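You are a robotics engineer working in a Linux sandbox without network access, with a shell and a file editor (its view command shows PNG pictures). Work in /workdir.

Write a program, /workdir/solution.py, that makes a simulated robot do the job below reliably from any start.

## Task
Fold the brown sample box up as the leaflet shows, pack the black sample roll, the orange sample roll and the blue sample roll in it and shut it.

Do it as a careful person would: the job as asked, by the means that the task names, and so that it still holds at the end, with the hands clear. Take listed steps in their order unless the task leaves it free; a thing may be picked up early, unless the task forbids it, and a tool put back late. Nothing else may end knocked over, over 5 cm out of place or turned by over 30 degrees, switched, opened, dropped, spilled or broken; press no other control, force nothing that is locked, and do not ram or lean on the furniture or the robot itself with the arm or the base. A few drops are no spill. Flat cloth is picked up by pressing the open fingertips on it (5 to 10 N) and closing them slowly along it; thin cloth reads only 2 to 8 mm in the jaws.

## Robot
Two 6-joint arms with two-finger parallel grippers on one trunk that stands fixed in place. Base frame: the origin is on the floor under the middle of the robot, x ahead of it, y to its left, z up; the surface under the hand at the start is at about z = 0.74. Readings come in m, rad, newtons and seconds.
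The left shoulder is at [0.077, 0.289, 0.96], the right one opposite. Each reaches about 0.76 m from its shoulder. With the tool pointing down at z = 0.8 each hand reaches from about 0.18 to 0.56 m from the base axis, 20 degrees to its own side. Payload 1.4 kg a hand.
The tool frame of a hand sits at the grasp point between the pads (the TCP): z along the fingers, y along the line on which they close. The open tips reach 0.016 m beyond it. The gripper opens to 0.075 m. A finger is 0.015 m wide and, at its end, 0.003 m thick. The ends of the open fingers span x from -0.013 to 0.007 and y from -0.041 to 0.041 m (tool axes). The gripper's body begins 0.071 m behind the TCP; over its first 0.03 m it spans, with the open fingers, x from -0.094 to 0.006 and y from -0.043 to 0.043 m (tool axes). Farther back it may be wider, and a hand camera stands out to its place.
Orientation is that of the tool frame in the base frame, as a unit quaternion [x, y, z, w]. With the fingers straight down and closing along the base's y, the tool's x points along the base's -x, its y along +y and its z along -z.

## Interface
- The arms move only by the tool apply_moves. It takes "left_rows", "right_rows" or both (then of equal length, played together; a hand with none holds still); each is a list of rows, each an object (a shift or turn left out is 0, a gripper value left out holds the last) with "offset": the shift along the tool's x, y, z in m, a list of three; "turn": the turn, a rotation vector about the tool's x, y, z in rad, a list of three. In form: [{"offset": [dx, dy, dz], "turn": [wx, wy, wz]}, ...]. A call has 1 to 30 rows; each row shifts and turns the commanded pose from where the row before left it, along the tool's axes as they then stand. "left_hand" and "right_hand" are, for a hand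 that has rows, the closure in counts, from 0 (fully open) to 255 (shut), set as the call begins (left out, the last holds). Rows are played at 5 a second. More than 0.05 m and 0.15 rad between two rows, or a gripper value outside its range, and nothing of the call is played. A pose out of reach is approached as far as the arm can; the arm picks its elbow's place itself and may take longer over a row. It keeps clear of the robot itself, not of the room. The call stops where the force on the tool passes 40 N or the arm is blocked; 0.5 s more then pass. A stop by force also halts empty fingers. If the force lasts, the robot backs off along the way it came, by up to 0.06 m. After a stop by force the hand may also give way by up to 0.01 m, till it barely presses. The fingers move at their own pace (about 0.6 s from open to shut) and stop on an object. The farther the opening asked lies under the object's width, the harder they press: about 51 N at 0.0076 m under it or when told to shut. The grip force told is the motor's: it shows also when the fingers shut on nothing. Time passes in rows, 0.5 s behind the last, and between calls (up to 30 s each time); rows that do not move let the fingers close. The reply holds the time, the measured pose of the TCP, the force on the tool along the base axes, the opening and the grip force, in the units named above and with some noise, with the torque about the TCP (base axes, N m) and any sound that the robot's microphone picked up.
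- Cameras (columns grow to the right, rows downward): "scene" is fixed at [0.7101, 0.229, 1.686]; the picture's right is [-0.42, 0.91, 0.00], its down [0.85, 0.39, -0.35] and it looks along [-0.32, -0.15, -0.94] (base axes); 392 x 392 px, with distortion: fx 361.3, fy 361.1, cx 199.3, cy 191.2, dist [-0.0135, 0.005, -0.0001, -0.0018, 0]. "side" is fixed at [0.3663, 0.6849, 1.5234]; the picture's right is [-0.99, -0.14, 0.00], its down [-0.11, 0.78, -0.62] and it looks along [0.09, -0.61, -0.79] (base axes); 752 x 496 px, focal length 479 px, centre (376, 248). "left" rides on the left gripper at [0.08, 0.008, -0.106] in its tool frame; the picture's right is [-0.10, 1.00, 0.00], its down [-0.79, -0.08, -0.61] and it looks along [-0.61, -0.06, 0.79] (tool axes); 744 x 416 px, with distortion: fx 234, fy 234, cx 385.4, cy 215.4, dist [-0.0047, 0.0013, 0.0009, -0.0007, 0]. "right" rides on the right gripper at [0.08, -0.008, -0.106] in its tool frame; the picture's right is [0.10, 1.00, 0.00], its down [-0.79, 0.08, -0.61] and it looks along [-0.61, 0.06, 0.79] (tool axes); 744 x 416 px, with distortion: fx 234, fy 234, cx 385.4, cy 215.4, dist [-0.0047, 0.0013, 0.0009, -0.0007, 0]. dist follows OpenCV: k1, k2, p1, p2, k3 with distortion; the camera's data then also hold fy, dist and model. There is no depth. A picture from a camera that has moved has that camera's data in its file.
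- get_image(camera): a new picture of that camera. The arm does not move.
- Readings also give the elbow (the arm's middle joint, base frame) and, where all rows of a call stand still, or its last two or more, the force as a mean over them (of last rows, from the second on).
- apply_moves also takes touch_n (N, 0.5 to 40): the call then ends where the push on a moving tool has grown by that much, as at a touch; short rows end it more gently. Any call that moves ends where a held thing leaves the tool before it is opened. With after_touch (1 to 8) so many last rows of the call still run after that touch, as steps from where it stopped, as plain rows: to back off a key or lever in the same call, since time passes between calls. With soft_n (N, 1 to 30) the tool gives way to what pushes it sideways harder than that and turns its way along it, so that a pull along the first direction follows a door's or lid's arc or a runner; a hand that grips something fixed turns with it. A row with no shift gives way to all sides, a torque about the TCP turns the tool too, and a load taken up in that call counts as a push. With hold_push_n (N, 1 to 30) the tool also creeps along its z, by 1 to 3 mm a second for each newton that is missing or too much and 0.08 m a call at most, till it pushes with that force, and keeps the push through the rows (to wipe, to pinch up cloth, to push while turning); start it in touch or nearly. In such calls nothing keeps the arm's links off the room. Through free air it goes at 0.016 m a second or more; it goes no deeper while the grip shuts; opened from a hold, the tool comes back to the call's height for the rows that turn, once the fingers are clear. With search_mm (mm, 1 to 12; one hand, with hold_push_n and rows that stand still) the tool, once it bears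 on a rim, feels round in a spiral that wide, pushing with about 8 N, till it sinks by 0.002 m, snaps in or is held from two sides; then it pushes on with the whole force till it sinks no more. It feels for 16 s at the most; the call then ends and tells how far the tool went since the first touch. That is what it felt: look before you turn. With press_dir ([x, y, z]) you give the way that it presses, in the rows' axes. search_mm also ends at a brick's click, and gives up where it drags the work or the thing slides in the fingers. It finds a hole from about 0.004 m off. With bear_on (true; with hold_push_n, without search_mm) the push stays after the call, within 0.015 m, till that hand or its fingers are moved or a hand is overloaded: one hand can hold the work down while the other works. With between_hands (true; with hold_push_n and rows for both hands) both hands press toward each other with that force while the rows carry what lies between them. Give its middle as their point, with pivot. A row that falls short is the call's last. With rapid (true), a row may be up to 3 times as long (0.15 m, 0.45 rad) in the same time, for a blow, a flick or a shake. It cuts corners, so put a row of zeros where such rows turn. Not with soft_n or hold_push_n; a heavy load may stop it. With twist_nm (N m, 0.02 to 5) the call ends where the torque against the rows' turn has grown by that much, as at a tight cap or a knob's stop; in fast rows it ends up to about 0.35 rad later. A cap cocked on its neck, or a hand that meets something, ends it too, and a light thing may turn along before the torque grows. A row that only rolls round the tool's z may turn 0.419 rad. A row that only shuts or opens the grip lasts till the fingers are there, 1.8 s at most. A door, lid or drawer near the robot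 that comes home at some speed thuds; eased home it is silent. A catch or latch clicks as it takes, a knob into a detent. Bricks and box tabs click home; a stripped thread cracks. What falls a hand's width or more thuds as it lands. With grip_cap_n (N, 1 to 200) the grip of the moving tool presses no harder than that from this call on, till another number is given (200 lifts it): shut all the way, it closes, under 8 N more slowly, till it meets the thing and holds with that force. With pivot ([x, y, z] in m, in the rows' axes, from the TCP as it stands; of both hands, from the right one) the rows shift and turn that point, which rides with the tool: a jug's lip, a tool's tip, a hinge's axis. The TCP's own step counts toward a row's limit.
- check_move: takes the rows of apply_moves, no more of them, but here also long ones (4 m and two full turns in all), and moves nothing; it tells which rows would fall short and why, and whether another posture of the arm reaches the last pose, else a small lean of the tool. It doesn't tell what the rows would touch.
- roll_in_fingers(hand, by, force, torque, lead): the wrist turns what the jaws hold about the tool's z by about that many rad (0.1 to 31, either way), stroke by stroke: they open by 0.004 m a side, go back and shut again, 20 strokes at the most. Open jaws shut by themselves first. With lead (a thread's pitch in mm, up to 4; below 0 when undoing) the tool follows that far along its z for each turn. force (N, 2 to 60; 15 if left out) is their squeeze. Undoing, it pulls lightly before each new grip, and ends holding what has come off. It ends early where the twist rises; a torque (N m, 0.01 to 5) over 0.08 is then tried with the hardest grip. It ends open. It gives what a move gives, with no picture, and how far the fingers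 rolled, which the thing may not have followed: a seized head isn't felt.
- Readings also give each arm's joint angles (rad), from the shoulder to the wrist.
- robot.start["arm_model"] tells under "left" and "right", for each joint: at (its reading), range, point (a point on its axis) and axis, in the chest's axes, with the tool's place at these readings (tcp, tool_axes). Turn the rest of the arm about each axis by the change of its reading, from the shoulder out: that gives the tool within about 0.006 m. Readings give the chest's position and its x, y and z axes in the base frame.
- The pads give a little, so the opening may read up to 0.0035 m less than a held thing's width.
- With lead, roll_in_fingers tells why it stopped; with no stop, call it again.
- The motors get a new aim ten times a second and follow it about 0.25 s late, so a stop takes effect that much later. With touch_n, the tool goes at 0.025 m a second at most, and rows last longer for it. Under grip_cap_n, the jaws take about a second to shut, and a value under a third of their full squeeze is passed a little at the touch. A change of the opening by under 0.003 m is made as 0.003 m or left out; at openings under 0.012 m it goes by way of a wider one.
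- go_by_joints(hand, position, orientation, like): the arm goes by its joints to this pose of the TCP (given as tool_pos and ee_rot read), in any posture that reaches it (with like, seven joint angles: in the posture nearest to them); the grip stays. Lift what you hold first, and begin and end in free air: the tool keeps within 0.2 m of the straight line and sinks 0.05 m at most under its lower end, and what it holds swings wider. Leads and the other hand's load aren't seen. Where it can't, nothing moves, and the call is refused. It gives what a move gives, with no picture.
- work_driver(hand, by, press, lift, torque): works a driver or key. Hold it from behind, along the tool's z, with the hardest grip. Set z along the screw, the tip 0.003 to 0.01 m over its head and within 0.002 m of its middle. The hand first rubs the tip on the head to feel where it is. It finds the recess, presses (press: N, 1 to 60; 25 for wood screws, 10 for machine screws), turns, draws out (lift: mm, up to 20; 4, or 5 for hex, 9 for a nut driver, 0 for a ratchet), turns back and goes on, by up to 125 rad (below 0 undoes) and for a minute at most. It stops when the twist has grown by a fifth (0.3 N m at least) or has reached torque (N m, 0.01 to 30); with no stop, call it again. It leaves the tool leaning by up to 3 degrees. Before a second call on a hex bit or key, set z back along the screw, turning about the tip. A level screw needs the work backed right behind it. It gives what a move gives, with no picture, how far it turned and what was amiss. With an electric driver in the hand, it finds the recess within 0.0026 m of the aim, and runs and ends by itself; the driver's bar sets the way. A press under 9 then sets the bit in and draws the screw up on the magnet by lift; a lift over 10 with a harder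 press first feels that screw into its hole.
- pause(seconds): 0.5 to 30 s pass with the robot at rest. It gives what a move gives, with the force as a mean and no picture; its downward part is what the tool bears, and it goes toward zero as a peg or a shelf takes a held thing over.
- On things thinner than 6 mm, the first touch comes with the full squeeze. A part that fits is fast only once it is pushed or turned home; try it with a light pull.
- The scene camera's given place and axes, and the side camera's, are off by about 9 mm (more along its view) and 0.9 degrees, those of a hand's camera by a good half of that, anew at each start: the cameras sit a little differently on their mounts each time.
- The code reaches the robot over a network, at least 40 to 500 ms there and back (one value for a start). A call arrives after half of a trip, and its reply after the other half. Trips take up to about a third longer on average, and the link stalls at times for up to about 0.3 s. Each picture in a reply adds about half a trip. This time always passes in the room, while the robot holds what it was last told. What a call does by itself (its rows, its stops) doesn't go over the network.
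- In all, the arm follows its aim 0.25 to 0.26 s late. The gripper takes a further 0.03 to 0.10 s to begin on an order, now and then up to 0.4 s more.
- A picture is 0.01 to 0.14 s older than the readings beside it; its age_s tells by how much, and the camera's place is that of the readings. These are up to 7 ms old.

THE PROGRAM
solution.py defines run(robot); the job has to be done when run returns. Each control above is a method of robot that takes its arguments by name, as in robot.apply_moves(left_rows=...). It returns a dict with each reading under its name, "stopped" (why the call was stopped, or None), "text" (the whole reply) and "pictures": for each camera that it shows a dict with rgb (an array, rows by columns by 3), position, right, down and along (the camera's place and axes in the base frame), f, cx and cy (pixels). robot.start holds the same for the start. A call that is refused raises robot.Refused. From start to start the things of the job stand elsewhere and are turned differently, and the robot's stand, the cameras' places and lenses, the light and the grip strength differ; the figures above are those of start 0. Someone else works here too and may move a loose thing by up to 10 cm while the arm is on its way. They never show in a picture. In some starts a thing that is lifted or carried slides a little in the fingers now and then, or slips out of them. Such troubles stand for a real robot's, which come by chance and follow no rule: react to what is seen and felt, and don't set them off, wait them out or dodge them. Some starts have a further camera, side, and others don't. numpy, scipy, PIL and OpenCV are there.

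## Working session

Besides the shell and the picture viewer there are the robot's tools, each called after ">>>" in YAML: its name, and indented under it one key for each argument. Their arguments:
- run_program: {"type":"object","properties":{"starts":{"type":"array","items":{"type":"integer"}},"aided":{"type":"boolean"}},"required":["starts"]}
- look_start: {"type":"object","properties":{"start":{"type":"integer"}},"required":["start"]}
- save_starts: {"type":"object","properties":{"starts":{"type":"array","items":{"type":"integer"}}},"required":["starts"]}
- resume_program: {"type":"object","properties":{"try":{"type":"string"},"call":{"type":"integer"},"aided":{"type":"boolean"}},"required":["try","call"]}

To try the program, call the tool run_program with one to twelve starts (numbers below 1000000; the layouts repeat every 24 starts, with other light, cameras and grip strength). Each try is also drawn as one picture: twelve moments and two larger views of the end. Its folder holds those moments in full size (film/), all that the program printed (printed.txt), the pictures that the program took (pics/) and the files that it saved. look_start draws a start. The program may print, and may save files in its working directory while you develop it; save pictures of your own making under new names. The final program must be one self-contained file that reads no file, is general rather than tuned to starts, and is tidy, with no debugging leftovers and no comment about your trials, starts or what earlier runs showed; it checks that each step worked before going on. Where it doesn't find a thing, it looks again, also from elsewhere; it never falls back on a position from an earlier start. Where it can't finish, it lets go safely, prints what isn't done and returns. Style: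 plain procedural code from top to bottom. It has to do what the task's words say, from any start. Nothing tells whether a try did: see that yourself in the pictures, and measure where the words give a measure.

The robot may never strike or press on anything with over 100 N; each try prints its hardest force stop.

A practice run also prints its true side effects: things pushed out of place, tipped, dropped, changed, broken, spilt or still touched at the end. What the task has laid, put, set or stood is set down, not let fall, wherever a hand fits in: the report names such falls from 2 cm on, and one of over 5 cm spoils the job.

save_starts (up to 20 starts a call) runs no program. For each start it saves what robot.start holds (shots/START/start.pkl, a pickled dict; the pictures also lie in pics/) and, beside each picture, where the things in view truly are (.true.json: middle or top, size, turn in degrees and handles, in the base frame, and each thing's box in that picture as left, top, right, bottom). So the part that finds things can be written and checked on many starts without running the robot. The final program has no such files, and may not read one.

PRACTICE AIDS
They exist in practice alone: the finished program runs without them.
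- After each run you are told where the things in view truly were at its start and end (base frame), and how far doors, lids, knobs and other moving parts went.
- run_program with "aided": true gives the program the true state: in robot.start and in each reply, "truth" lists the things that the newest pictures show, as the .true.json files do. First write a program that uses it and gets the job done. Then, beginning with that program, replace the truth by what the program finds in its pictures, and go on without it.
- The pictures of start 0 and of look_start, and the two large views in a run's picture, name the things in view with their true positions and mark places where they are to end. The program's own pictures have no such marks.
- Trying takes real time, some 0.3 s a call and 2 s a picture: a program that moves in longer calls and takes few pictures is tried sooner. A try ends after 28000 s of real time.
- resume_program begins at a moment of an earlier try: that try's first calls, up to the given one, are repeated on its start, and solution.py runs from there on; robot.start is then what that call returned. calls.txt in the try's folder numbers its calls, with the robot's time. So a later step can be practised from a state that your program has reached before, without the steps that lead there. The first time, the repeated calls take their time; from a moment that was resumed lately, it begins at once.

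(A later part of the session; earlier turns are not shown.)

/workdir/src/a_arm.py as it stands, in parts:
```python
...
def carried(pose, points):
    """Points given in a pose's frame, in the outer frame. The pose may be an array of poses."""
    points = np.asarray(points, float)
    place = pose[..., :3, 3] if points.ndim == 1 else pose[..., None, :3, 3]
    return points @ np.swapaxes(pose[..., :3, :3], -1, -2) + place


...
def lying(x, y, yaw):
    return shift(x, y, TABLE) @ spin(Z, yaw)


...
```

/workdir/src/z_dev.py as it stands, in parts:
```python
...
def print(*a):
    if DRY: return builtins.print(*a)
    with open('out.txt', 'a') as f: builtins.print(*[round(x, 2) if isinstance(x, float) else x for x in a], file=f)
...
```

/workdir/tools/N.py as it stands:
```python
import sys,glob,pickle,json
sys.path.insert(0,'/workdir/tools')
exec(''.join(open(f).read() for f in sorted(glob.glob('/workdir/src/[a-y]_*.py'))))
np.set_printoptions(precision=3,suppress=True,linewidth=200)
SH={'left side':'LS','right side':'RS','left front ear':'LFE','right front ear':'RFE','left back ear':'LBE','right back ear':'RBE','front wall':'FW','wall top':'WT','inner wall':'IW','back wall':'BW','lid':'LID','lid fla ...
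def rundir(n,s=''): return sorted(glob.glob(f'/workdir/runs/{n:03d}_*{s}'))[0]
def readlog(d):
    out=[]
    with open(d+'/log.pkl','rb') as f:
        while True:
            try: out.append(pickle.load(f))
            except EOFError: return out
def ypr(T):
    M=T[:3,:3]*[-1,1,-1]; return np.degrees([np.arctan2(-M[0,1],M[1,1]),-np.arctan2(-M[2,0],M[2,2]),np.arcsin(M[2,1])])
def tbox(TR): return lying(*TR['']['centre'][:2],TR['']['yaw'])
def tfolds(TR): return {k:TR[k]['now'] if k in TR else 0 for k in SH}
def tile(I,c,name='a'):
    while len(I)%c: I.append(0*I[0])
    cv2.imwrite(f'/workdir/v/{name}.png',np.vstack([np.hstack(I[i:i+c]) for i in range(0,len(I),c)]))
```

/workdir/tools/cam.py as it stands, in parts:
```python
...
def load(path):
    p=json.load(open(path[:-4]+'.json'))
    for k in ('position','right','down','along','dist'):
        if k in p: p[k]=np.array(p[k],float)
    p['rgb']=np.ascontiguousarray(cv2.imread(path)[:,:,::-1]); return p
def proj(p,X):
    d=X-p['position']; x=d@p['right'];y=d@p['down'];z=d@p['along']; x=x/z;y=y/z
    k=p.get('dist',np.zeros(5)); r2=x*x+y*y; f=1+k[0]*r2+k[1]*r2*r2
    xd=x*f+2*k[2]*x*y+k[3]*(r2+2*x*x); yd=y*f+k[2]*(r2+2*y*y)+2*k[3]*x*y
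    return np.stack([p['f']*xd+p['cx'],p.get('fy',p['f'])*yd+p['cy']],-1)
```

```bash
cd /workdir; cut -c1-200 runs/065_start8/out.txt | sed -n '20,200p' | grep -v '^hold\|^ear ' | head -90
```

```text
57   shut LS60 RS17 BW19 box 0.363 0.070 12 tilt61 tip[0,14,173] w2.1 F[2,1,2]
59   held LS61 RS18 BW20 box 0.362 0.070 12 tilt62 tip[-2,16,174] w1.8 F[2,0,1]
60    LS40 RS38 BW12 box 0.385 0.077 13 tilt40 tip[49,16,135] w2.1 F[-3,4,0]
64 MARK heaved LS34 RS80 BW6 box 0.395 0.077 14
carry [ 0.39  0.08 15.  ] 0.6
66   there LS34 RS141 BW4 box 0.398 0.080 17 tilt2 tip[68,14,23] w2.4 F[0,-1,5]
69   settled LS34 RS144 BW4 box 0.396 0.082 17 tip[66,18,16] w2.4 F[-1,1,6]
carry [ 0.465  0.105 10.   ] 0.55
75 fold_held_side LS34 RS88 BW5 box 0.462 0.098 9
75 MARK rs LS34 RS88 BW5 box 0.462 0.098 9
side 2 1.77
83 take=True LS47 RS88 BW5 box 0.463 0.099 10 tip[-95,-39,18] w2.1 F[-1,0,0]
carry [ 0.365  0.105 55.   ] 0.46
87   there LS142 RS88 BW3 box 0.360 0.104 55 tilt6 tip[-65,-41,28] w2.4 F[-3,4,6]
90   settled LS149 RS88 BW4 box 0.358 0.104 56 tip[-64,-41,11] w2.4 F[0,0,5]
carry [ 0.3775  0.105  -5.    ] 0.5
96 fold_held_side LS89 RS88 BW4 box 0.373 0.104 -4
96 MARK sides LS89 RS88 BW4 box 0.373 0.104 -4
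96 move_box_for LS89 RS88 LBE-20 RBE-13 box 0.373 0.104 -4
104 hold_down LS89 RS88 LBE-20 RBE-13 box 0.373 0.107 -4 tip[1,-109,18] w0.0 F[-2,-2,25]
112 take=True LS87 RS88 LBE-5 RBE-13 box 0.371 0.107 -3 tip[-89,116,24] w2.1 F[1,0,1]
   | 113 stopped in row 13 (left hand): the held thing left the tool; the commanded pose  
113   there LS84 RS88 LBE-5 RBE-13 box 0.377 0.106 -6 tip[-53,90,27] w0.0 F[1,0,0]
116   settled LS84 RS88 LBE-5 RBE-13 box 0.377 0.106 -6 tip[-66,55,24] w0.0 F[1,0,-1]
121 ear LS84 RS88 LBE-5 RBE-13 box 0.377 0.106 -6 tip[-40,81,64] w24.9 F[-4,2,-1]
128 take=True LS82 RS88 LBE10 RBE-13 box 0.374 0.107 -4 tip[-84,115,24] w2.1 F[-1,0,0]
129   there LS81 RS88 LBE150 RBE-13 box 0.373 0.110 -5 tilt1 tip[-63,55,28] w2.1 F[3,-2,2]
133   settled LS81 RS88 LBE149 RBE-13 box 0.373 0.112 -6 tilt1 tip[-65,55,25] w2.1 F[0,-1,-1]
138 ear LS82 RS88 LBE89 RBE-13 box 0.373 0.110 -5 tip[-44,82,66] w24.9 F[-1,0,-1]
145 take=True LS82 RS86 LBE89 RBE3 box 0.376 0.111 -7 tip[88,117,26] w2.1 F[-2,1,1]
146   there LS82 RS87 LBE89 RBE151 box 0.377 0.110 -7 tip[66,58,26] w2.1 F[-2,1,1]
148   settled LS82 RS88 LBE89 RBE150 box 0.377 0.110 -7 tip[66,54,25] w2.1 F[-3,0,1]
153 ear LS82 RS88 LBE89 RBE89 box 0.377 0.110 -7 tip[36,84,69] w24.9 F[-2,0,-1]
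156 MARK be LS82 RS88 LBE89 RBE89 box 0.377 0.110 -7
166 take=True LS82 RS87 LFE-20 RFE-12 box 0.374 0.110 -7 tip[81,30,19] w2.1 F[-1,1,0]
carry [ 0.34  0.03 20.  ] 0.52
170 move_box_for LS82 RS87 LFE-20 RFE-12 box 0.337 0.033 19
175 hold_down LS82 RS87 LFE-20 RFE-12 box 0.336 0.035 20 tilt4 tip[-4,118,3] w0.0 F[-1,4,26]
184 take=True LS82 RS87 RFE-12 box 0.330 0.032 17 tilt4 tip[-95,-116,24] w1.8 F[-1,-1,0]
185   there LS82 RS87 LFE145 RFE-12 box 0.331 0.032 17 tilt1 tip[-63,-34,23] w2.1 F[1,4,2]
189   settled LS80 RS87 LFE144 RFE-12 box 0.332 0.031 18 tip[-64,-51,27] w2.1 F[1,8,5]
194 ear LS81 RS87 LFE86 RFE-12 box 0.331 0.030 17 tilt1 tip[-50,-78,65] w24.9 F[3,1,-2]
203 take=True LS81 RS86 LFE86 RFE4 box 0.335 0.031 19 tip[84,-120,34] w2.1 F[-2,-1,4]
204   there LS81 RS89 LFE86 RFE140 box 0.335 0.031 19 tilt1 tip[70,-67,38] w2.4 F[5,-4,7]
208   settled LS81 RS87 LFE86 RFE140 box 0.335 0.031 19 tip[64,-56,34] w2.1 F[1,0,12]
213 ear LS81 RS86 LFE86 RFE84 box 0.335 0.031 19 tilt1 tip[36,-94,62] w25.2 F[3,1,-2]
216 MARK fe LS81 RS86 LFE86 RFE84 box 0.335 0.030 19
216 move_box_for LS81 RS86 LFE86 RFE84 box 0.335 0.030 19
tip 13 0.35
226 take=True LS81 RS87 LFE85 RFE9 box 0.332 0.026 20 tip[84,-49,27] w2.1 F[-2,0,3]
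227   tip LS81 RS86 LFE85 RFE9 FW3 box 0.332 0.025 20 tilt7 tip[84,-54,32] w2.1 F[-2,2,9]
228   tip LS81 RS86 LFE85 RFE9 WT6 IW8 box 0.334 0.022 20 tilt16 tip[83,-60,41] w2.1 F[4,2,10]
229   tip LS81 RS84 LFE85 RFE9 WT9 IW12 box 0.336 0.018 19 tilt23 tip[83,-66,46] w2.1 F[1,2,10]
230   tip LS81 RS83 LFE85 RFE9 WT10 IW23 box 0.342 0.009 18 tilt34 tip[83,-77,54] w2.4 F[0,1,13]
231   tip LS81 RS81 LFE85 RFE9 WT10 IW34 box 0.352 -0.002 16 tilt45 tip[83,-87,61] w2.4 F[-7,-1,15]
carry [ 0.365  0.005 25.   ] 0.57
237 tip_box LS81 RS88 LFE85 RFE26 IW17 box 0.360 0.023 23 tip[81,-60,54] w35.1 F[7,2,-2]
237 MARK strip LS81 RS88 LFE85 RFE26 IW17 box 0.360 0.023 23
237 move_box_for LS81 RS88 LFE85 RFE26 IW17 box 0.360 0.023 23
roll 0 0.6
244 hold_down LS81 RS88 LFE85 RFE26 IW17 box 0.360 0.023 23 tip[-7,42,-3] w0.0 F[0,3,28]
   | 248 stopped in row 3 (right hand): the force on the tool passed its limit at 40 N (t 
251   (18, 0, 0) [ -30. -180.   11.] LS81 RS88 LFE85 RFE26 IW17 box 0.360 0.022 23 tip[-8,-199,28] w49.8 F[-1,-6,9]
252   (36, 1, 1) [ -30. -169.   32.] LS81 RS88 LFE85 RFE26 IW17 box 0.360 0.022 23 tip[-23,-174,32] w50.1 F[4,-2,-3]
253   (55, 3, 2) [ -30. -151.   50.] LS81 RS88 LFE85 RFE26 IW17 box 0.360 0.022 23 tip[-29,-147,49] w50.1 F[2,0,-1]
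254   (76, 6, 4) [ -30. -124.   63.] LS81 RS88 LFE85 RFE26 IW17 box 0.360 0.022 23 tip[-34,-117,60] w50.1 F[0,0,-3]
255   (88, 14, 9) [ -30. -102.   64.] LS81 RS88 LFE85 RFE26 IW17 box 0.360 0.022 23 tip[-39,-90,59] w50.1 F[1,-1,0]
256   (89, 35, 12) [-30. -89.  60.] LS81 RS88 LFE85 RFE26 IW17 box 0.360 0.022 23 tip[-43,-79,53] w50.1 F[0,-1,2]
257   ready 1.5 LS81 RS88 LFE85 RFE26 IW17 box 0.360 0.022 23 tip[-46,-81,40] w50.1 F[1,0,0]
258   down 1.5 LS81 RS88 LFE85 RFE26 IW17 box 0.360 0.022 23 tip[-52,-82,30] w49.8 F[-3,2,20]
259   ready 0.0 LS81 RS88 LFE85 RFE26 IW17 box 0.360 0.022 23 tip[-50,-85,36] w50.1 F[0,1,-1]
260   down 0.0 LS81 RS88 LFE85 RFE26 IW17 box 0.360 0.022 23 tip[-53,-87,29] w49.8 F[-5,2,20]
261   ready -1.5 LS81 RS88 LFE85 RFE26 IW17 box 0.360 0.022 23 tip[-50,-93,35] w50.1 F[1,1,-2]
262   down -1.5 LS81 RS88 LFE85 RFE26 IW16 box 0.360 0.022 23 tip[-53,-96,29] w49.8 F[-6,0,20]
263   ready -3.0 LS81 RS88 LFE85 RFE26 IW16 box 0.360 0.022 23 tip[-49,-100,35] w50.1 F[1,1,-1]
264   down -3.0 LS81 RS88 LFE84 RFE26 WT-4 IW9 box 0.360 0.022 23 tip[-52,-102,28] w49.8 F[-5,-1,21]
265   ready -4.5 LS81 RS88 LFE78 RFE26 IW13 box 0.360 0.022 23 tip[-50,-107,34] w50.1 F[-2,2,-1]
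266   down -4.5 LS81 RS88 LFE77 RFE26 WT-3 IW10 box 0.360 0.022 23 tip[-52,-106,29] w49.8 F[-5,-1,22]
267 pinch LS82 RS88 LFE86 RFE26 IW13 box 0.360 0.018 27 tip[-42,-83,30] w1.8 F[-8,-2,20]
269 aside LS82 RS88 LFE86 RFE26 IW13 box 0.367 0.024 31 tip[-28,-84,32] w2.7 F[-7,-1,19]
269 MARK pinch LS82 RS88 LFE86 RFE26 IW13 box 0.367 0.024 31
press 6 -0.25
   | 271  left hand out of reach, approached as far as the arm can: row 5 (row 5: the arm would meet the other arm; short by 0.009 m and 0.105 rad)
272   push 5 LS82 RS88 LFE85 RFE26 IW13 box 0.375 0.031 32 tip[16,6,78] w0.0 F[0,2,0]
272   push 12 LS82 RS88 LFE85 RFE26 IW13 box 0.375 0.031 32 tip[16,6,78] w0.0 F[0,2,0]
272   push 20 LS82 RS88 LFE85 RFE26 IW13 box 0.375 0.031 32 tip[16,6,78] w0.0 F[0,2,0]
272   push 28 LS82 RS88 LFE85 RFE26 IW13 box 0.375 0.031 32 tip[16,6,78] w0.0 F[0,2,0]
272   push 35 LS82 RS88 LFE85 RFE26 IW13 box 0.375 0.031 32 tip[16,6,78] w0.0 F[0,2,0]
   | 277  right hand out of reach, approached as far as the arm can: row 2 (row 2: the arm would meet the other arm; short by 0.004 m and 0.0 rad)
278 MARK fw LS82 RS88 LFE85 RFE26 IW13 box 0.377 0.037 32
```

```bash
cd /workdir; ls runs/065_start21/pics | grep png | tr '\n' ' '; python3 - <<'E'
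import cv2,numpy as np
d='runs/065_start21/pics/'
I=[cv2.imread(d+f+'.png')[::-1,::-1] for f in ('313_left','323_right','279_right','291_right')]
cv2.imwrite('v/a.png',np.vstack([np.hstack(I[:2]),np.hstack(I[2:])]))
E
```

```text
000_left.png 000_right.png 000_scene.png 000_side.png 005_left.png 008_right.png 013_left.png 015_left.png 024_left.png 030_right.png 039_left.png 043_left.png 069_left.png 082_left.png 088_left.png 092_left.png 097_left.png 110_left.png 115_right.png 122_left.png 126_left.png 131_left.png 140_left.png 143_left.png 147_left.png 153_left.png 156_left.png 161_left.png 165_left.png 174_left.png 177_right.png 182_left.png 185_left.png 191_left.png 195_left.png 202_right.png 206_right.png 211_right.png 219_right.png 222_right.png 226_right.png 230_right.png 240_right.png 243_left.png 246_left.png 250_left.png 257_left.png 261_right.png 265_right.png 279_right.png 284_left.png 291_right.png 313_left.png 323_right.png 325_left.png 328_right.png 
```

View /workdir/v/a.png

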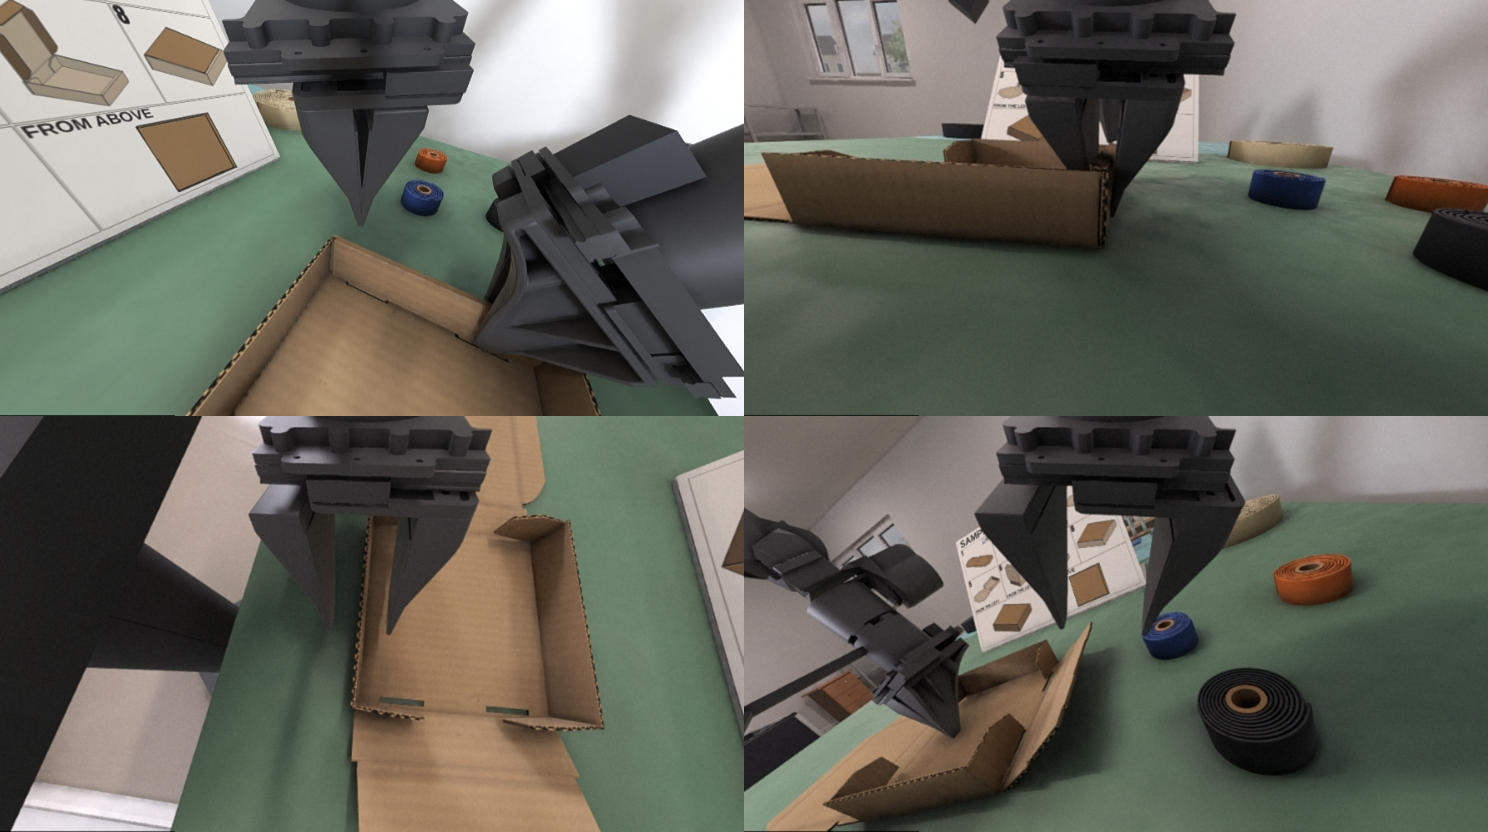

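```bash
cd /workdir; python3 - <<'E'
import cv2,numpy as np,glob
I=[cv2.imread(f'shots/{s}/pics/000_scene.png') for s in (0,2,7,12,13,14,22,25,29,33,36,38)]
cv2.imwrite('v/a.png',np.vstack([np.hstack(I[i:i+4]) for i in (0,4,8)]))
E
ls shots/0 shots/0/pics; cat tools/cam.py; python3 -c "
import json;d=json.load(open('/workdir/shots/0/pics/000_scene.true.json'));print(str(d)[:1500])"
```

```text
shots/0:
pics
start.pkl

shots/0/pics:
000_left.json
000_left.png
000_left.true.json
000_right.json
000_right.png
000_right.true.json
000_scene.json
000_scene.png
000_scene.true.json
000_side.json
000_side.png
000_side.true.json
import json,numpy as np,cv2
def load(path):
    p=json.load(open(path[:-4]+'.json'))
    for k in ('position','right','down','along','dist'):
        if k in p: p[k]=np.array(p[k],float)
    p['rgb']=np.ascontiguousarray(cv2.imread(path)[:,:,::-1]); return p
def proj(p,X):
    d=X-p['position']; x=d@p['right'];y=d@p['down'];z=d@p['along']; x=x/z;y=y/z
    k=p.get('dist',np.zeros(5)); r2=x*x+y*y; f=1+k[0]*r2+k[1]*r2*r2
    xd=x*f+2*k[2]*x*y+k[3]*(r2+2*x*x); yd=y*f+k[2]*(r2+2*y*y)+2*k[3]*x*y
    return np.stack([p['f']*xd+p['cx'],p.get('fy',p['f'])*yd+p['cy']],-1)
{'time_s': 0.0, 'things': [{'name': 'brown sample box', 'centre': [0.401, 0.146, 0.741], 'size': [0.163, 0.173, 0.003], 'yaw': -11.0, 'tilt': 0, 'foot_top_z': [0.74, 0.743], 'box': [174, 170, 260, 252]}, {'name': 'black sample roll', 'centre': [0.392, -0.193, 0.752], 'size': [0.052, 0.051, 0.025], 'yaw': 142.0, 'tilt': 0, 'foot_top_z': [0.74, 0.765], 'box': [100, 148, 120, 167]}, {'name': 'brown sample box inside', 'top': [0.402, 0.148, 0.743], 'size': [0.136, 0.136], 'yaw': -11.0}, {'name': 'orange sample roll', 'centre': [0.405, -0.094, 0.752], 'size': [0.052, 0.051, 0.025], 'yaw': 45.0, 'tilt':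 0, 'foot_top_z': [0.74, 0.765], 'box': [129, 164, 148, 185]}, {'name': 'blue sample roll', 'centre': [0.558, -0.126, 0.752], 'size': [0.052, 0.051, 0.025], 'yaw': 1.0, 'tilt': 0, 'foot_top_z': [0.74, 0.765], 'box': [90, 207, 111, 228]}, {'name': 'brown sample box left side', 'centre': [0.303, 0.165, 0.741], 'moves': 'turns', 'axis': [0.19, 0.98, 0.0], 'pivot': [0.321, 0.162, 0.741], 'now': 0.0, 'shut_open': [90.0, 0.0], 'box': [210, 163, 267, 204]}, {'name': 'brown sample box left front ear', 'centre': [0.283, 0.06, 0.741], 'handles': [[0.287, 0.042, 0.741]], 'moves': 'turns', 'axis': [-0.98, 0.19, 0.0], 'pivot': [0.286, 0.084, 0.741], 'now': 0.0, 'shut_open': [90.0, 0.0], 'box': [197, 158, 217, 170]}, {'name': 'brown sample box front wall', 'centre': [0.382, 0.043, 0.741], 'moves': 'turns', 'axis': [-0.98, 0.19, 0.0], 'pivot': [0.385, 0.061, 0.741], 'now': -0.0, 'shut_open': [90.0,
```

View /workdir/v/a.png

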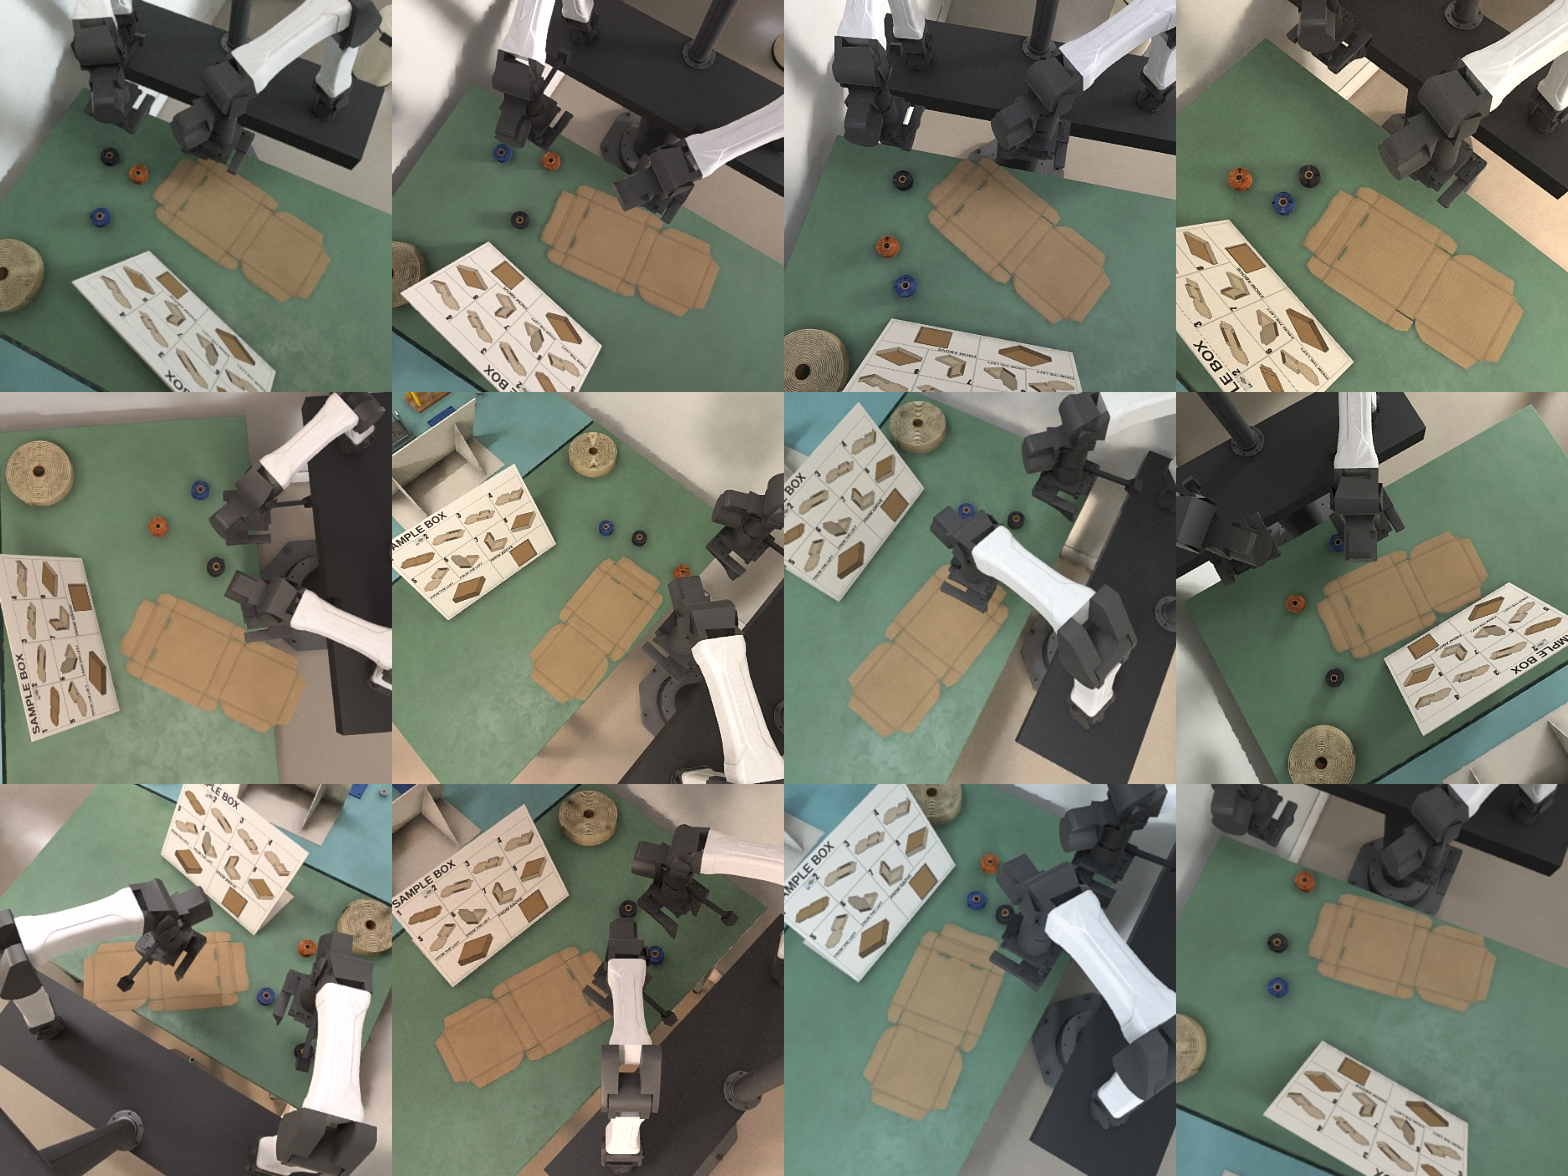

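```bash
cd /workdir; python3 - <<'E'
import cv2,numpy as np,glob
fs=['runs/065_start21/pics/279_right.png','runs/065_start8/pics/'+sorted(f.split('/')[-1] for f in glob.glob('runs/065_start8/pics/*_right.png'))[9]]
g=sorted(glob.glob('runs/061*/pics/*.png')); print(len(g),[x.split('/')[-1] for x in g][-30:])
fs+= [g[-12],g[-3]]
R=[]
for f in fs:
    im=cv2.imread(f)[::-1,::-1]; b=cv2.GaussianBlur(im.astype(np.float32),(0,0),.8)+3
    a=np.log(b[...,2]/b[...,1]); c=np.log(b[...,1]/b[...,0])
    m=np.dstack([128-c*300,128-a*250,128+a*250]).clip(0,255).astype(np.uint8)
    R.append(np.hstack([im,m]))
cv2.imwrite('v/a.png',np.vstack(R))
E
```

```text
14 ['596_left.png', '599_left.png', '603_left.png', '619_left.png', '622_left.png', '626_left.png', '642_left.png', '646_left.png', '657_left.png', '661_right.png', '665_right.png', '671_left.png', '715_right.png', '732_right.png']
```

View /workdir/v/a.png

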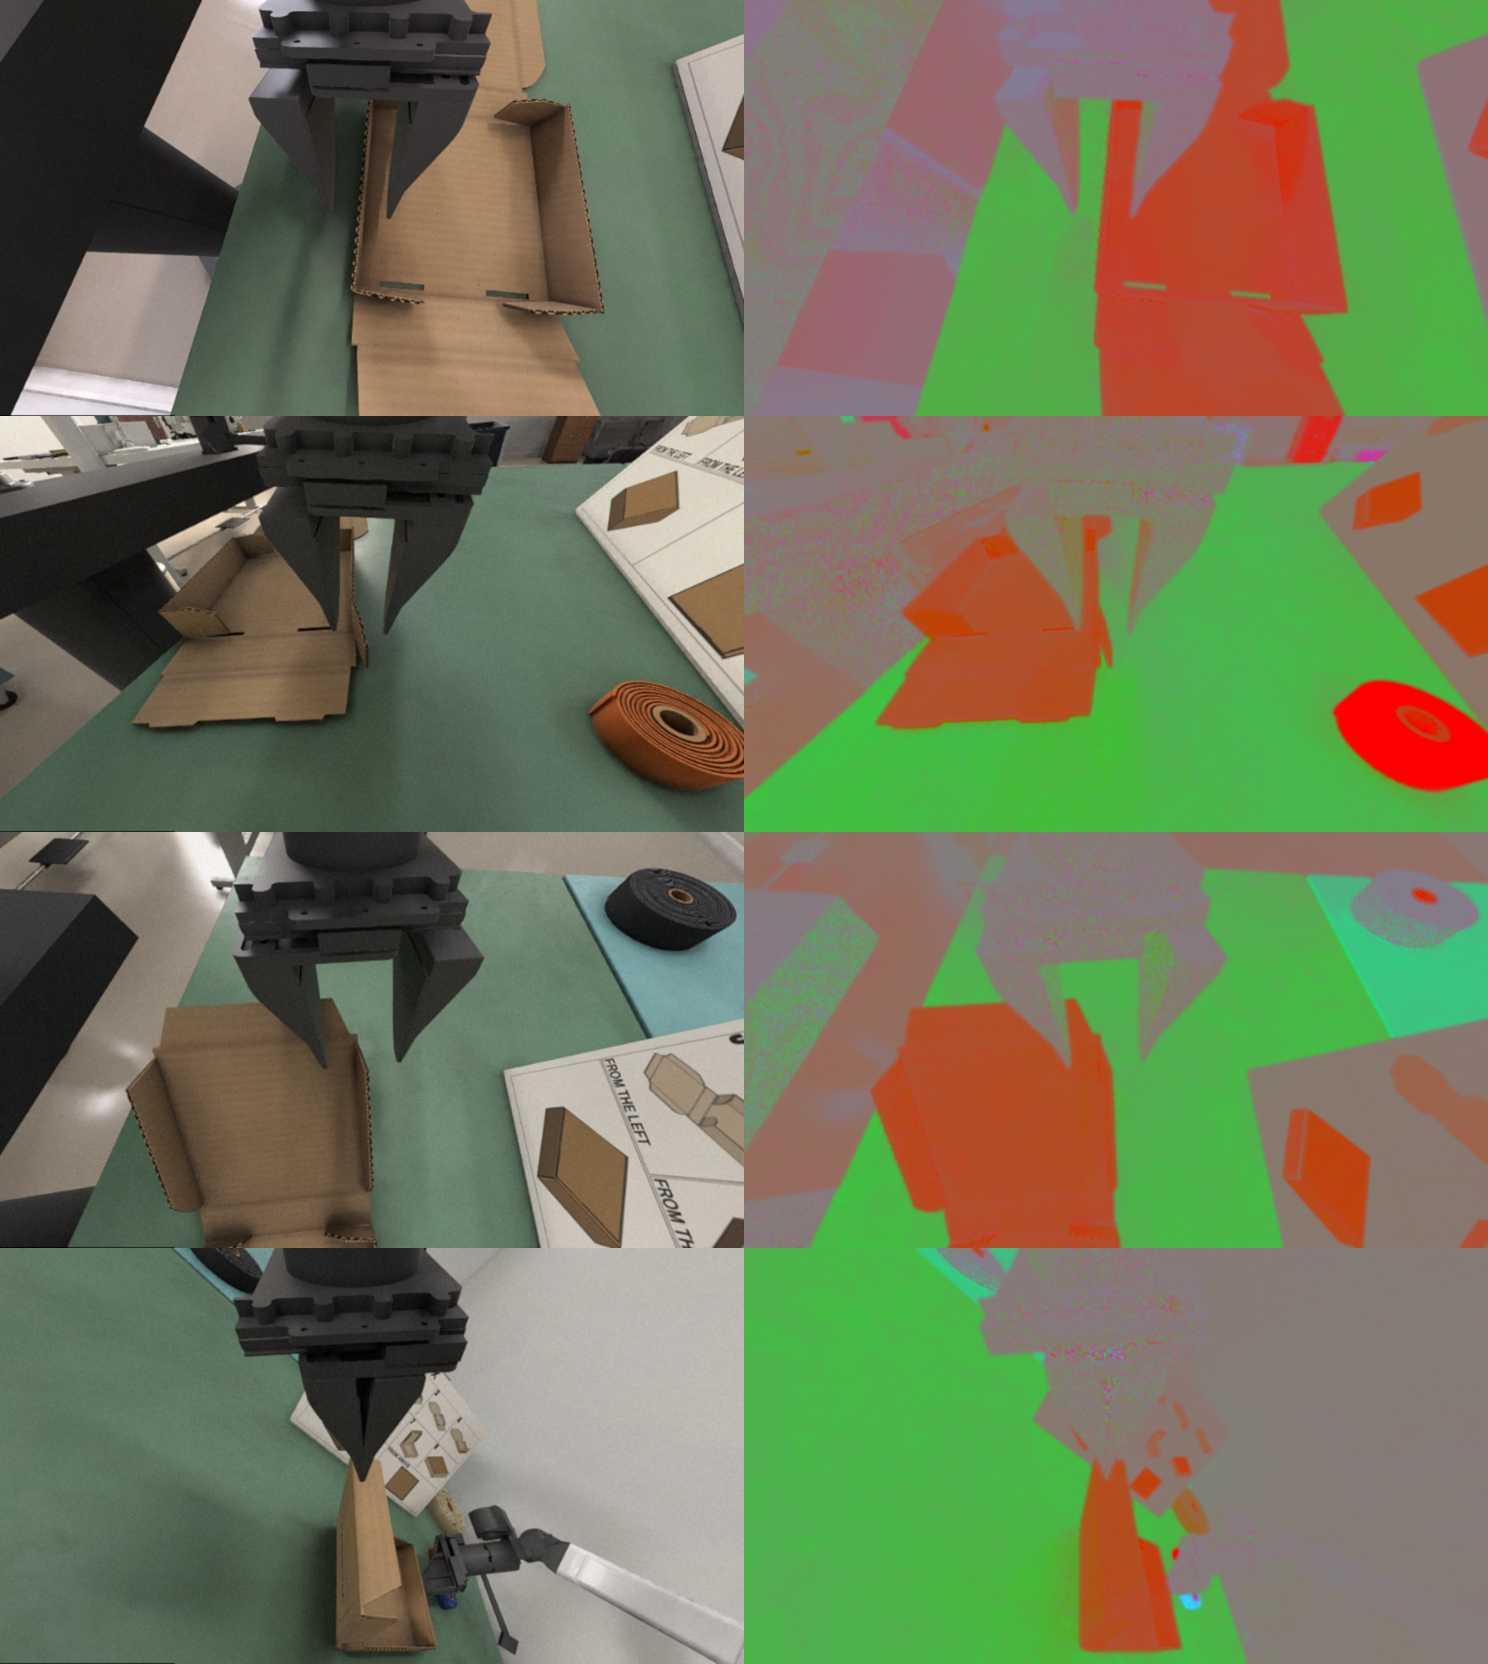

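```bash
cd /workdir; cat > tools/data.py <<'E'
exec(open('/workdir/tools/N.py').read())
from cam import load
def samples(d):
    log=readlog(d); fs=[f for f in sorted(glob.glob(d+'/pics/*.png'),key=lambda f:int(f.split('/')[-1].split('_')[0])) if '/000_' not in f]
    ev=[]; last=None
    for i,(n,name,r,c,TR) in enumerate(log):
        if 'left_tool_pos' in r: last=r
        if name=='get_image': ev.append((n,last,TR))
    if len(ev)!=len(fs): print('mismatch',d,len(ev),len(fs))
    for f,(n,r,TR) in zip(fs[::-1],ev[::-1]): yield f,f[:-4].split('_')[-1],n,r,TR
def alldata(runs):
    return [s for k in runs for d in sorted(glob.glob(f'/workdir/runs/{k:03d}_*')) for s in list(samples(d))[::-1]]
E
python3 - <<'E'
exec(open('/workdir/tools/data.py').read())
D=alldata(range(58,66)); print(len(D))
def ch(im):
    b=cv2.GaussianBlur(im.astype(np.float32),(0,0),1.5)+2; return np.dstack([np.log(b[...,0]/b[...,1]),np.log(b[...,1]/b[...,2])]),b.mean(2)
rows=[]
for s in range(40):
    for c in ('scene','side','left','right'):
        f=f'/workdir/shots/{s}/pics/000_{c}.png'
        if not glob.glob(f): continue
        C,v=ch(load(f)['rgb']); g=(C[...,0]<-.12)&(C[...,1]>0)&(v>30)&(C[...,1]>-.25*C[...,0]-.05)
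        if g.sum()<3000: continue
        m=np.median(C[g],0); k=(C[...,0]-m[0]>.5)&(C[...,0]-m[0]<.85)&(C[...,1]-m[1]>.05)&(v>50)
        card=np.median(C[k],0) if k.sum()>2000 else np.full(2,np.nan)
        grey=np.median(C[330:400,330:440].reshape(-1,2),0) if c in('left','right') else np.full(2,np.nan)
        rows.append((s,c,*m,*(card-m),*(m-grey),np.median(v[g]),np.median(v[k]) if k.sum() else 0,np.median(v[330:400,330:440]) if c in ('left','right') else 0))
for c in ('scene','side','left','right'):
    A=np.array([r[2:] for r in rows if r[1]==c]); print(c,len(A)); print(np.nanpercentile(A,[0,10,50,90,100],axis=0).round(2))
E
```

```text
mismatch /workdir/runs/058_start16 11 12
mismatch /workdir/runs/059_start16 12 13
mismatch /workdir/runs/060_start16 10 11
mismatch /workdir/runs/061_start16 13 14
mismatch /workdir/runs/062_start16 3 4
355
scene 40
[[ -0.34   0.07    nan    nan    nan    nan  86.13   0.     0.  ]
 [ -0.29   0.12    nan    nan    nan    nan  96.29  61.07   0.  ]
 [ -0.21   0.17    nan    nan    nan    nan 110.64  81.84   0.  ]
 [ -0.17   0.23    nan    nan    nan    nan 127.7   95.96   0.  ]
 [ -0.14   0.26    nan    nan    nan    nan 138.48  97.62   0.  ]]
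side 40
[[ -0.3    0.09    nan    nan    nan    nan  91.29  61.89   0.  ]
 [ -0.28   0.13    nan    nan    nan    nan  97.9   70.92   0.  ]
 [ -0.22   0.2     nan    nan    nan    nan 115.66  87.2    0.  ]
 [ -0.18   0.23    nan    nan    nan    nan 132.57 101.5    0.  ]
 [ -0.15   0.28    nan    nan    nan    nan 144.2  105.15   0.  ]]
left 40
[[ -0.3    0.09    nan    nan  -0.28   0.11  85.11   0.    35.32]
 [ -0.26   0.11    nan    nan  -0.26   0.13  94.84  55.7   41.85]
 [ -0.22   0.17    nan    nan  -0.24   0.15 110.05  81.77  55.12]
 [ -0.18   0.24    nan    nan  -0.21   0.2  131.01  98.75  67.6 ]
 [ -0.16   0.26    nan    nan  -0.2    0.2  142.91 104.42  71.26]]
right 40
[[ -0.29   0.09    nan    nan  -0.27   0.1   76.5   52.01  30.65]
 [ -0.25   0.13    nan    nan  -0.26   0.12  84.14  67.15  37.09]
 [ -0.21   0.17    nan    nan  -0.24   0.15  97.66  79.02  50.12]
 [ -0.16   0.24    nan    nan  -0.21   0.18 121.38  97.96  59.89]
 [ -0.13   0.27    nan    nan  -0.2    0.2  128.81 105.36 108.61]]
numpy/lib/_nanfunctions_impl.py:1617: RuntimeWarning: All-NaN slice encountered
  return fnb._ureduce(a,
```

```bash
cd /workdir; python3 - <<'E' 2>&1 | grep -v Warn
exec(open('/workdir/tools/data.py').read())
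from cam import proj
def ch(im):
    b=cv2.GaussianBlur(im.astype(np.float32),(0,0),1.5)+2; return np.dstack([np.log(b[...,0]/b[...,1]),np.log(b[...,1]/b[...,2])]),b.mean(2)
rows=[];H={}
for s in range(40):
    for c in ('scene','side','left','right'):
        f=f'/workdir/shots/{s}/pics/000_{c}.png'; cam=load(f)
        C,v=ch(cam['rgb']); g=(C[...,0]<-.1)&(C[...,1]>0)&(v>30)
        if g.sum()<3000: continue
        m=np.median(C[g],0); T=json.load(open(f[:-4]+'.true.json'))['things']; row=[]
        for name,pts in (('brown sample box',[(u,w,0) for u in np.linspace(-.05,.05,8) for w in np.linspace(-.05,.05,8)]),):
            t=[t for t in T if t['name']==name]; val=[np.nan]*3
            if t:
                q=proj(cam,carried(lying(*t[0]['centre'][:2],t[0]['yaw']),pts)).astype(int); q=q[(q>=0).all(1)&(q<v.shape[::-1]).all(1)]; q=q[v[q[:,1],q[:,0]]>75]
                if len(q)>30: val=[*np.median(C[q[:,1],q[:,0]]-m,0),np.median(v[q[:,1],q[:,0]])/np.median(v[g])]
            row+=val
        for name in ('black','orange','blue'):
            t=[t for t in T if t['name']==name+' sample roll']; val=[np.nan]*3
            if t and c in('scene','side'):
                l,tp,r,b=t[0]['box']; cx,cy=(l+r)//2,(tp+b)//2; sub=np.dstack([C-m,v/np.median(v[g])])[max(cy-7,0):cy+8,max(cx-7,0):cx+8].reshape(-1,3); val=np.median(sub,0)
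            row+=list(val)
        rows.append((c,*row))
for c in ('scene','side','left','right'):
    A=np.array([r[1:] for r in rows if r[0]==c]); print(c,len(A)); print(np.nanpercentile(A,[3,20,50,80,97],axis=0).round(2))
E
python3 -c "
import json,glob,collections
print(collections.Counter(t['name'] for f in glob.glob('/workdir/shots/*/pics/*.true.json') for t in json.load(open(f))['things'] if 'brown' not in t['name']))"
```

```text
Traceback (most recent call last):
  File "<stdin>", line 21, in <module>
KeyError: 'box'
Counter({'black sample roll': 160, 'orange sample roll': 160, 'blue sample roll': 160})
```

```bash
cd /workdir; cat > /tmp/c.py <<'E'
exec(open('/workdir/tools/data.py').read())
from cam import proj
def ch(im):
    b=cv2.GaussianBlur(im.astype(np.float32),(0,0),1.)+2; return np.dstack([np.log(b[...,0]/b[...,1]),np.log(b[...,1]/b[...,2])]),b.mean(2)
rows=[];H={}
for s in range(40):
    for c in ('scene','side','left','right'):
        f=f'/workdir/shots/{s}/pics/000_{c}.png'; cam=load(f)
        C,v=ch(cam['rgb']); g=(C[...,0]<-.1)&(C[...,1]>0)&(v>30)
        if g.sum()<3000: continue
        m=np.median(C[g],0); T=json.load(open(f[:-4]+'.true.json'))['things']; row=[]
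        for name,pts in (('brown sample box',[(u,w,0) for u in np.linspace(-.05,.05,8) for w in np.linspace(-.05,.05,8)]),):
            t=[t for t in T if t['name']==name]; val=[np.nan]*3
            if t:
                q=proj(cam,carried(lying(*t[0]['centre'][:2],t[0]['yaw']),pts)).astype(int); q=q[(q>=0).all(1)&(q<v.shape[::-1]).all(1)]; q=q[v[q[:,1],q[:,0]]>75]
                if len(q)>30: val=[*np.median(C[q[:,1],q[:,0]]-m,0),np.median(v[q[:,1],q[:,0]])/np.median(v[g])]
            row+=val
        for name in ('black','orange','blue'):
            t=[t for t in T if t['name']==name+' sample roll' and 'box' in t]; val=[np.nan]*3
            if t and c in('scene','side'):
                l,tp,r,b=t[0]['box']; cx,cy=(l+r)//2,(tp+b)//2; sub=np.dstack([C-m,v/np.median(v[g])])[max(cy-7,0):cy+8,max(cx-7,0):cx+8].reshape(-1,3); val=np.median(sub,0)
            row+=list(val)
        rows.append((c,*row))
for c in ('scene','side','left','right'):
    A=np.array([r[1:] for r in rows if r[0]==c]); print(c,len(A)); print(np.nanpercentile(A,[3,20,50,80,97],axis=0).round(2))
E
python3 /tmp/c.py 2>&1 | grep -v 'Warn\|fnb'
```

```text
scene 40
[[ 0.38  0.09  1.11  0.2  -0.16  0.34  0.49  0.14  0.58 -0.01 -0.57  0.46]
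 [ 0.39  0.1   1.17  0.22 -0.14  0.39  0.7   0.29  0.68  0.01 -0.56  0.59]
 [ 0.4   0.11  1.22  0.25 -0.13  0.43  0.75  0.34  0.75  0.02 -0.53  0.65]
 [ 0.41  0.11  1.26  0.27 -0.11  0.46  0.77  0.35  0.79  0.07 -0.48  0.67]
 [ 0.42  0.12  1.32  0.3  -0.08  0.53  0.8   0.39  0.83  0.11 -0.32  0.7 ]]
side 40
[[ 0.38  0.09  1.08  0.12 -0.2   0.25  0.28  0.04  0.48 -0.04 -0.65  0.45]
 [ 0.4   0.09  1.13  0.23 -0.19  0.35  0.66  0.2   0.59 -0.02 -0.64  0.53]
 [ 0.42  0.1   1.16  0.25 -0.16  0.42  0.82  0.42  0.72 -0.   -0.62  0.61]
 [ 0.43  0.11  1.21  0.27 -0.13  0.47  0.84  0.46  0.79  0.05 -0.5   0.69]
 [ 0.44  0.12  1.24  0.31 -0.03  0.57  0.88  0.5   0.89  0.23 -0.22  0.72]]
left 40
[[0.38 0.09 1.1   nan  nan  nan  nan  nan  nan  nan  nan  nan]
 [0.39 0.1  1.17  nan  nan  nan  nan  nan  nan  nan  nan  nan]
 [0.4  0.1  1.22  nan  nan  nan  nan  nan  nan  nan  nan  nan]
 [0.41 0.11 1.27  nan  nan  nan  nan  nan  nan  nan  nan  nan]
 [0.42 0.12 1.33  nan  nan  nan  nan  nan  nan  nan  nan  nan]]
right 40
[[0.38 0.09 1.22  nan  nan  nan  nan  nan  nan  nan  nan  nan]
 [0.39 0.1  1.28  nan  nan  nan  nan  nan  nan  nan  nan  nan]
 [0.39 0.1  1.35  nan  nan  nan  nan  nan  nan  nan  nan  nan]
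 [0.4  0.11 1.49  nan  nan  nan  nan  nan  nan  nan  nan  nan]
 [0.41 0.12 1.61  nan  nan  nan  nan  nan  nan  nan  nan  nan]]
```

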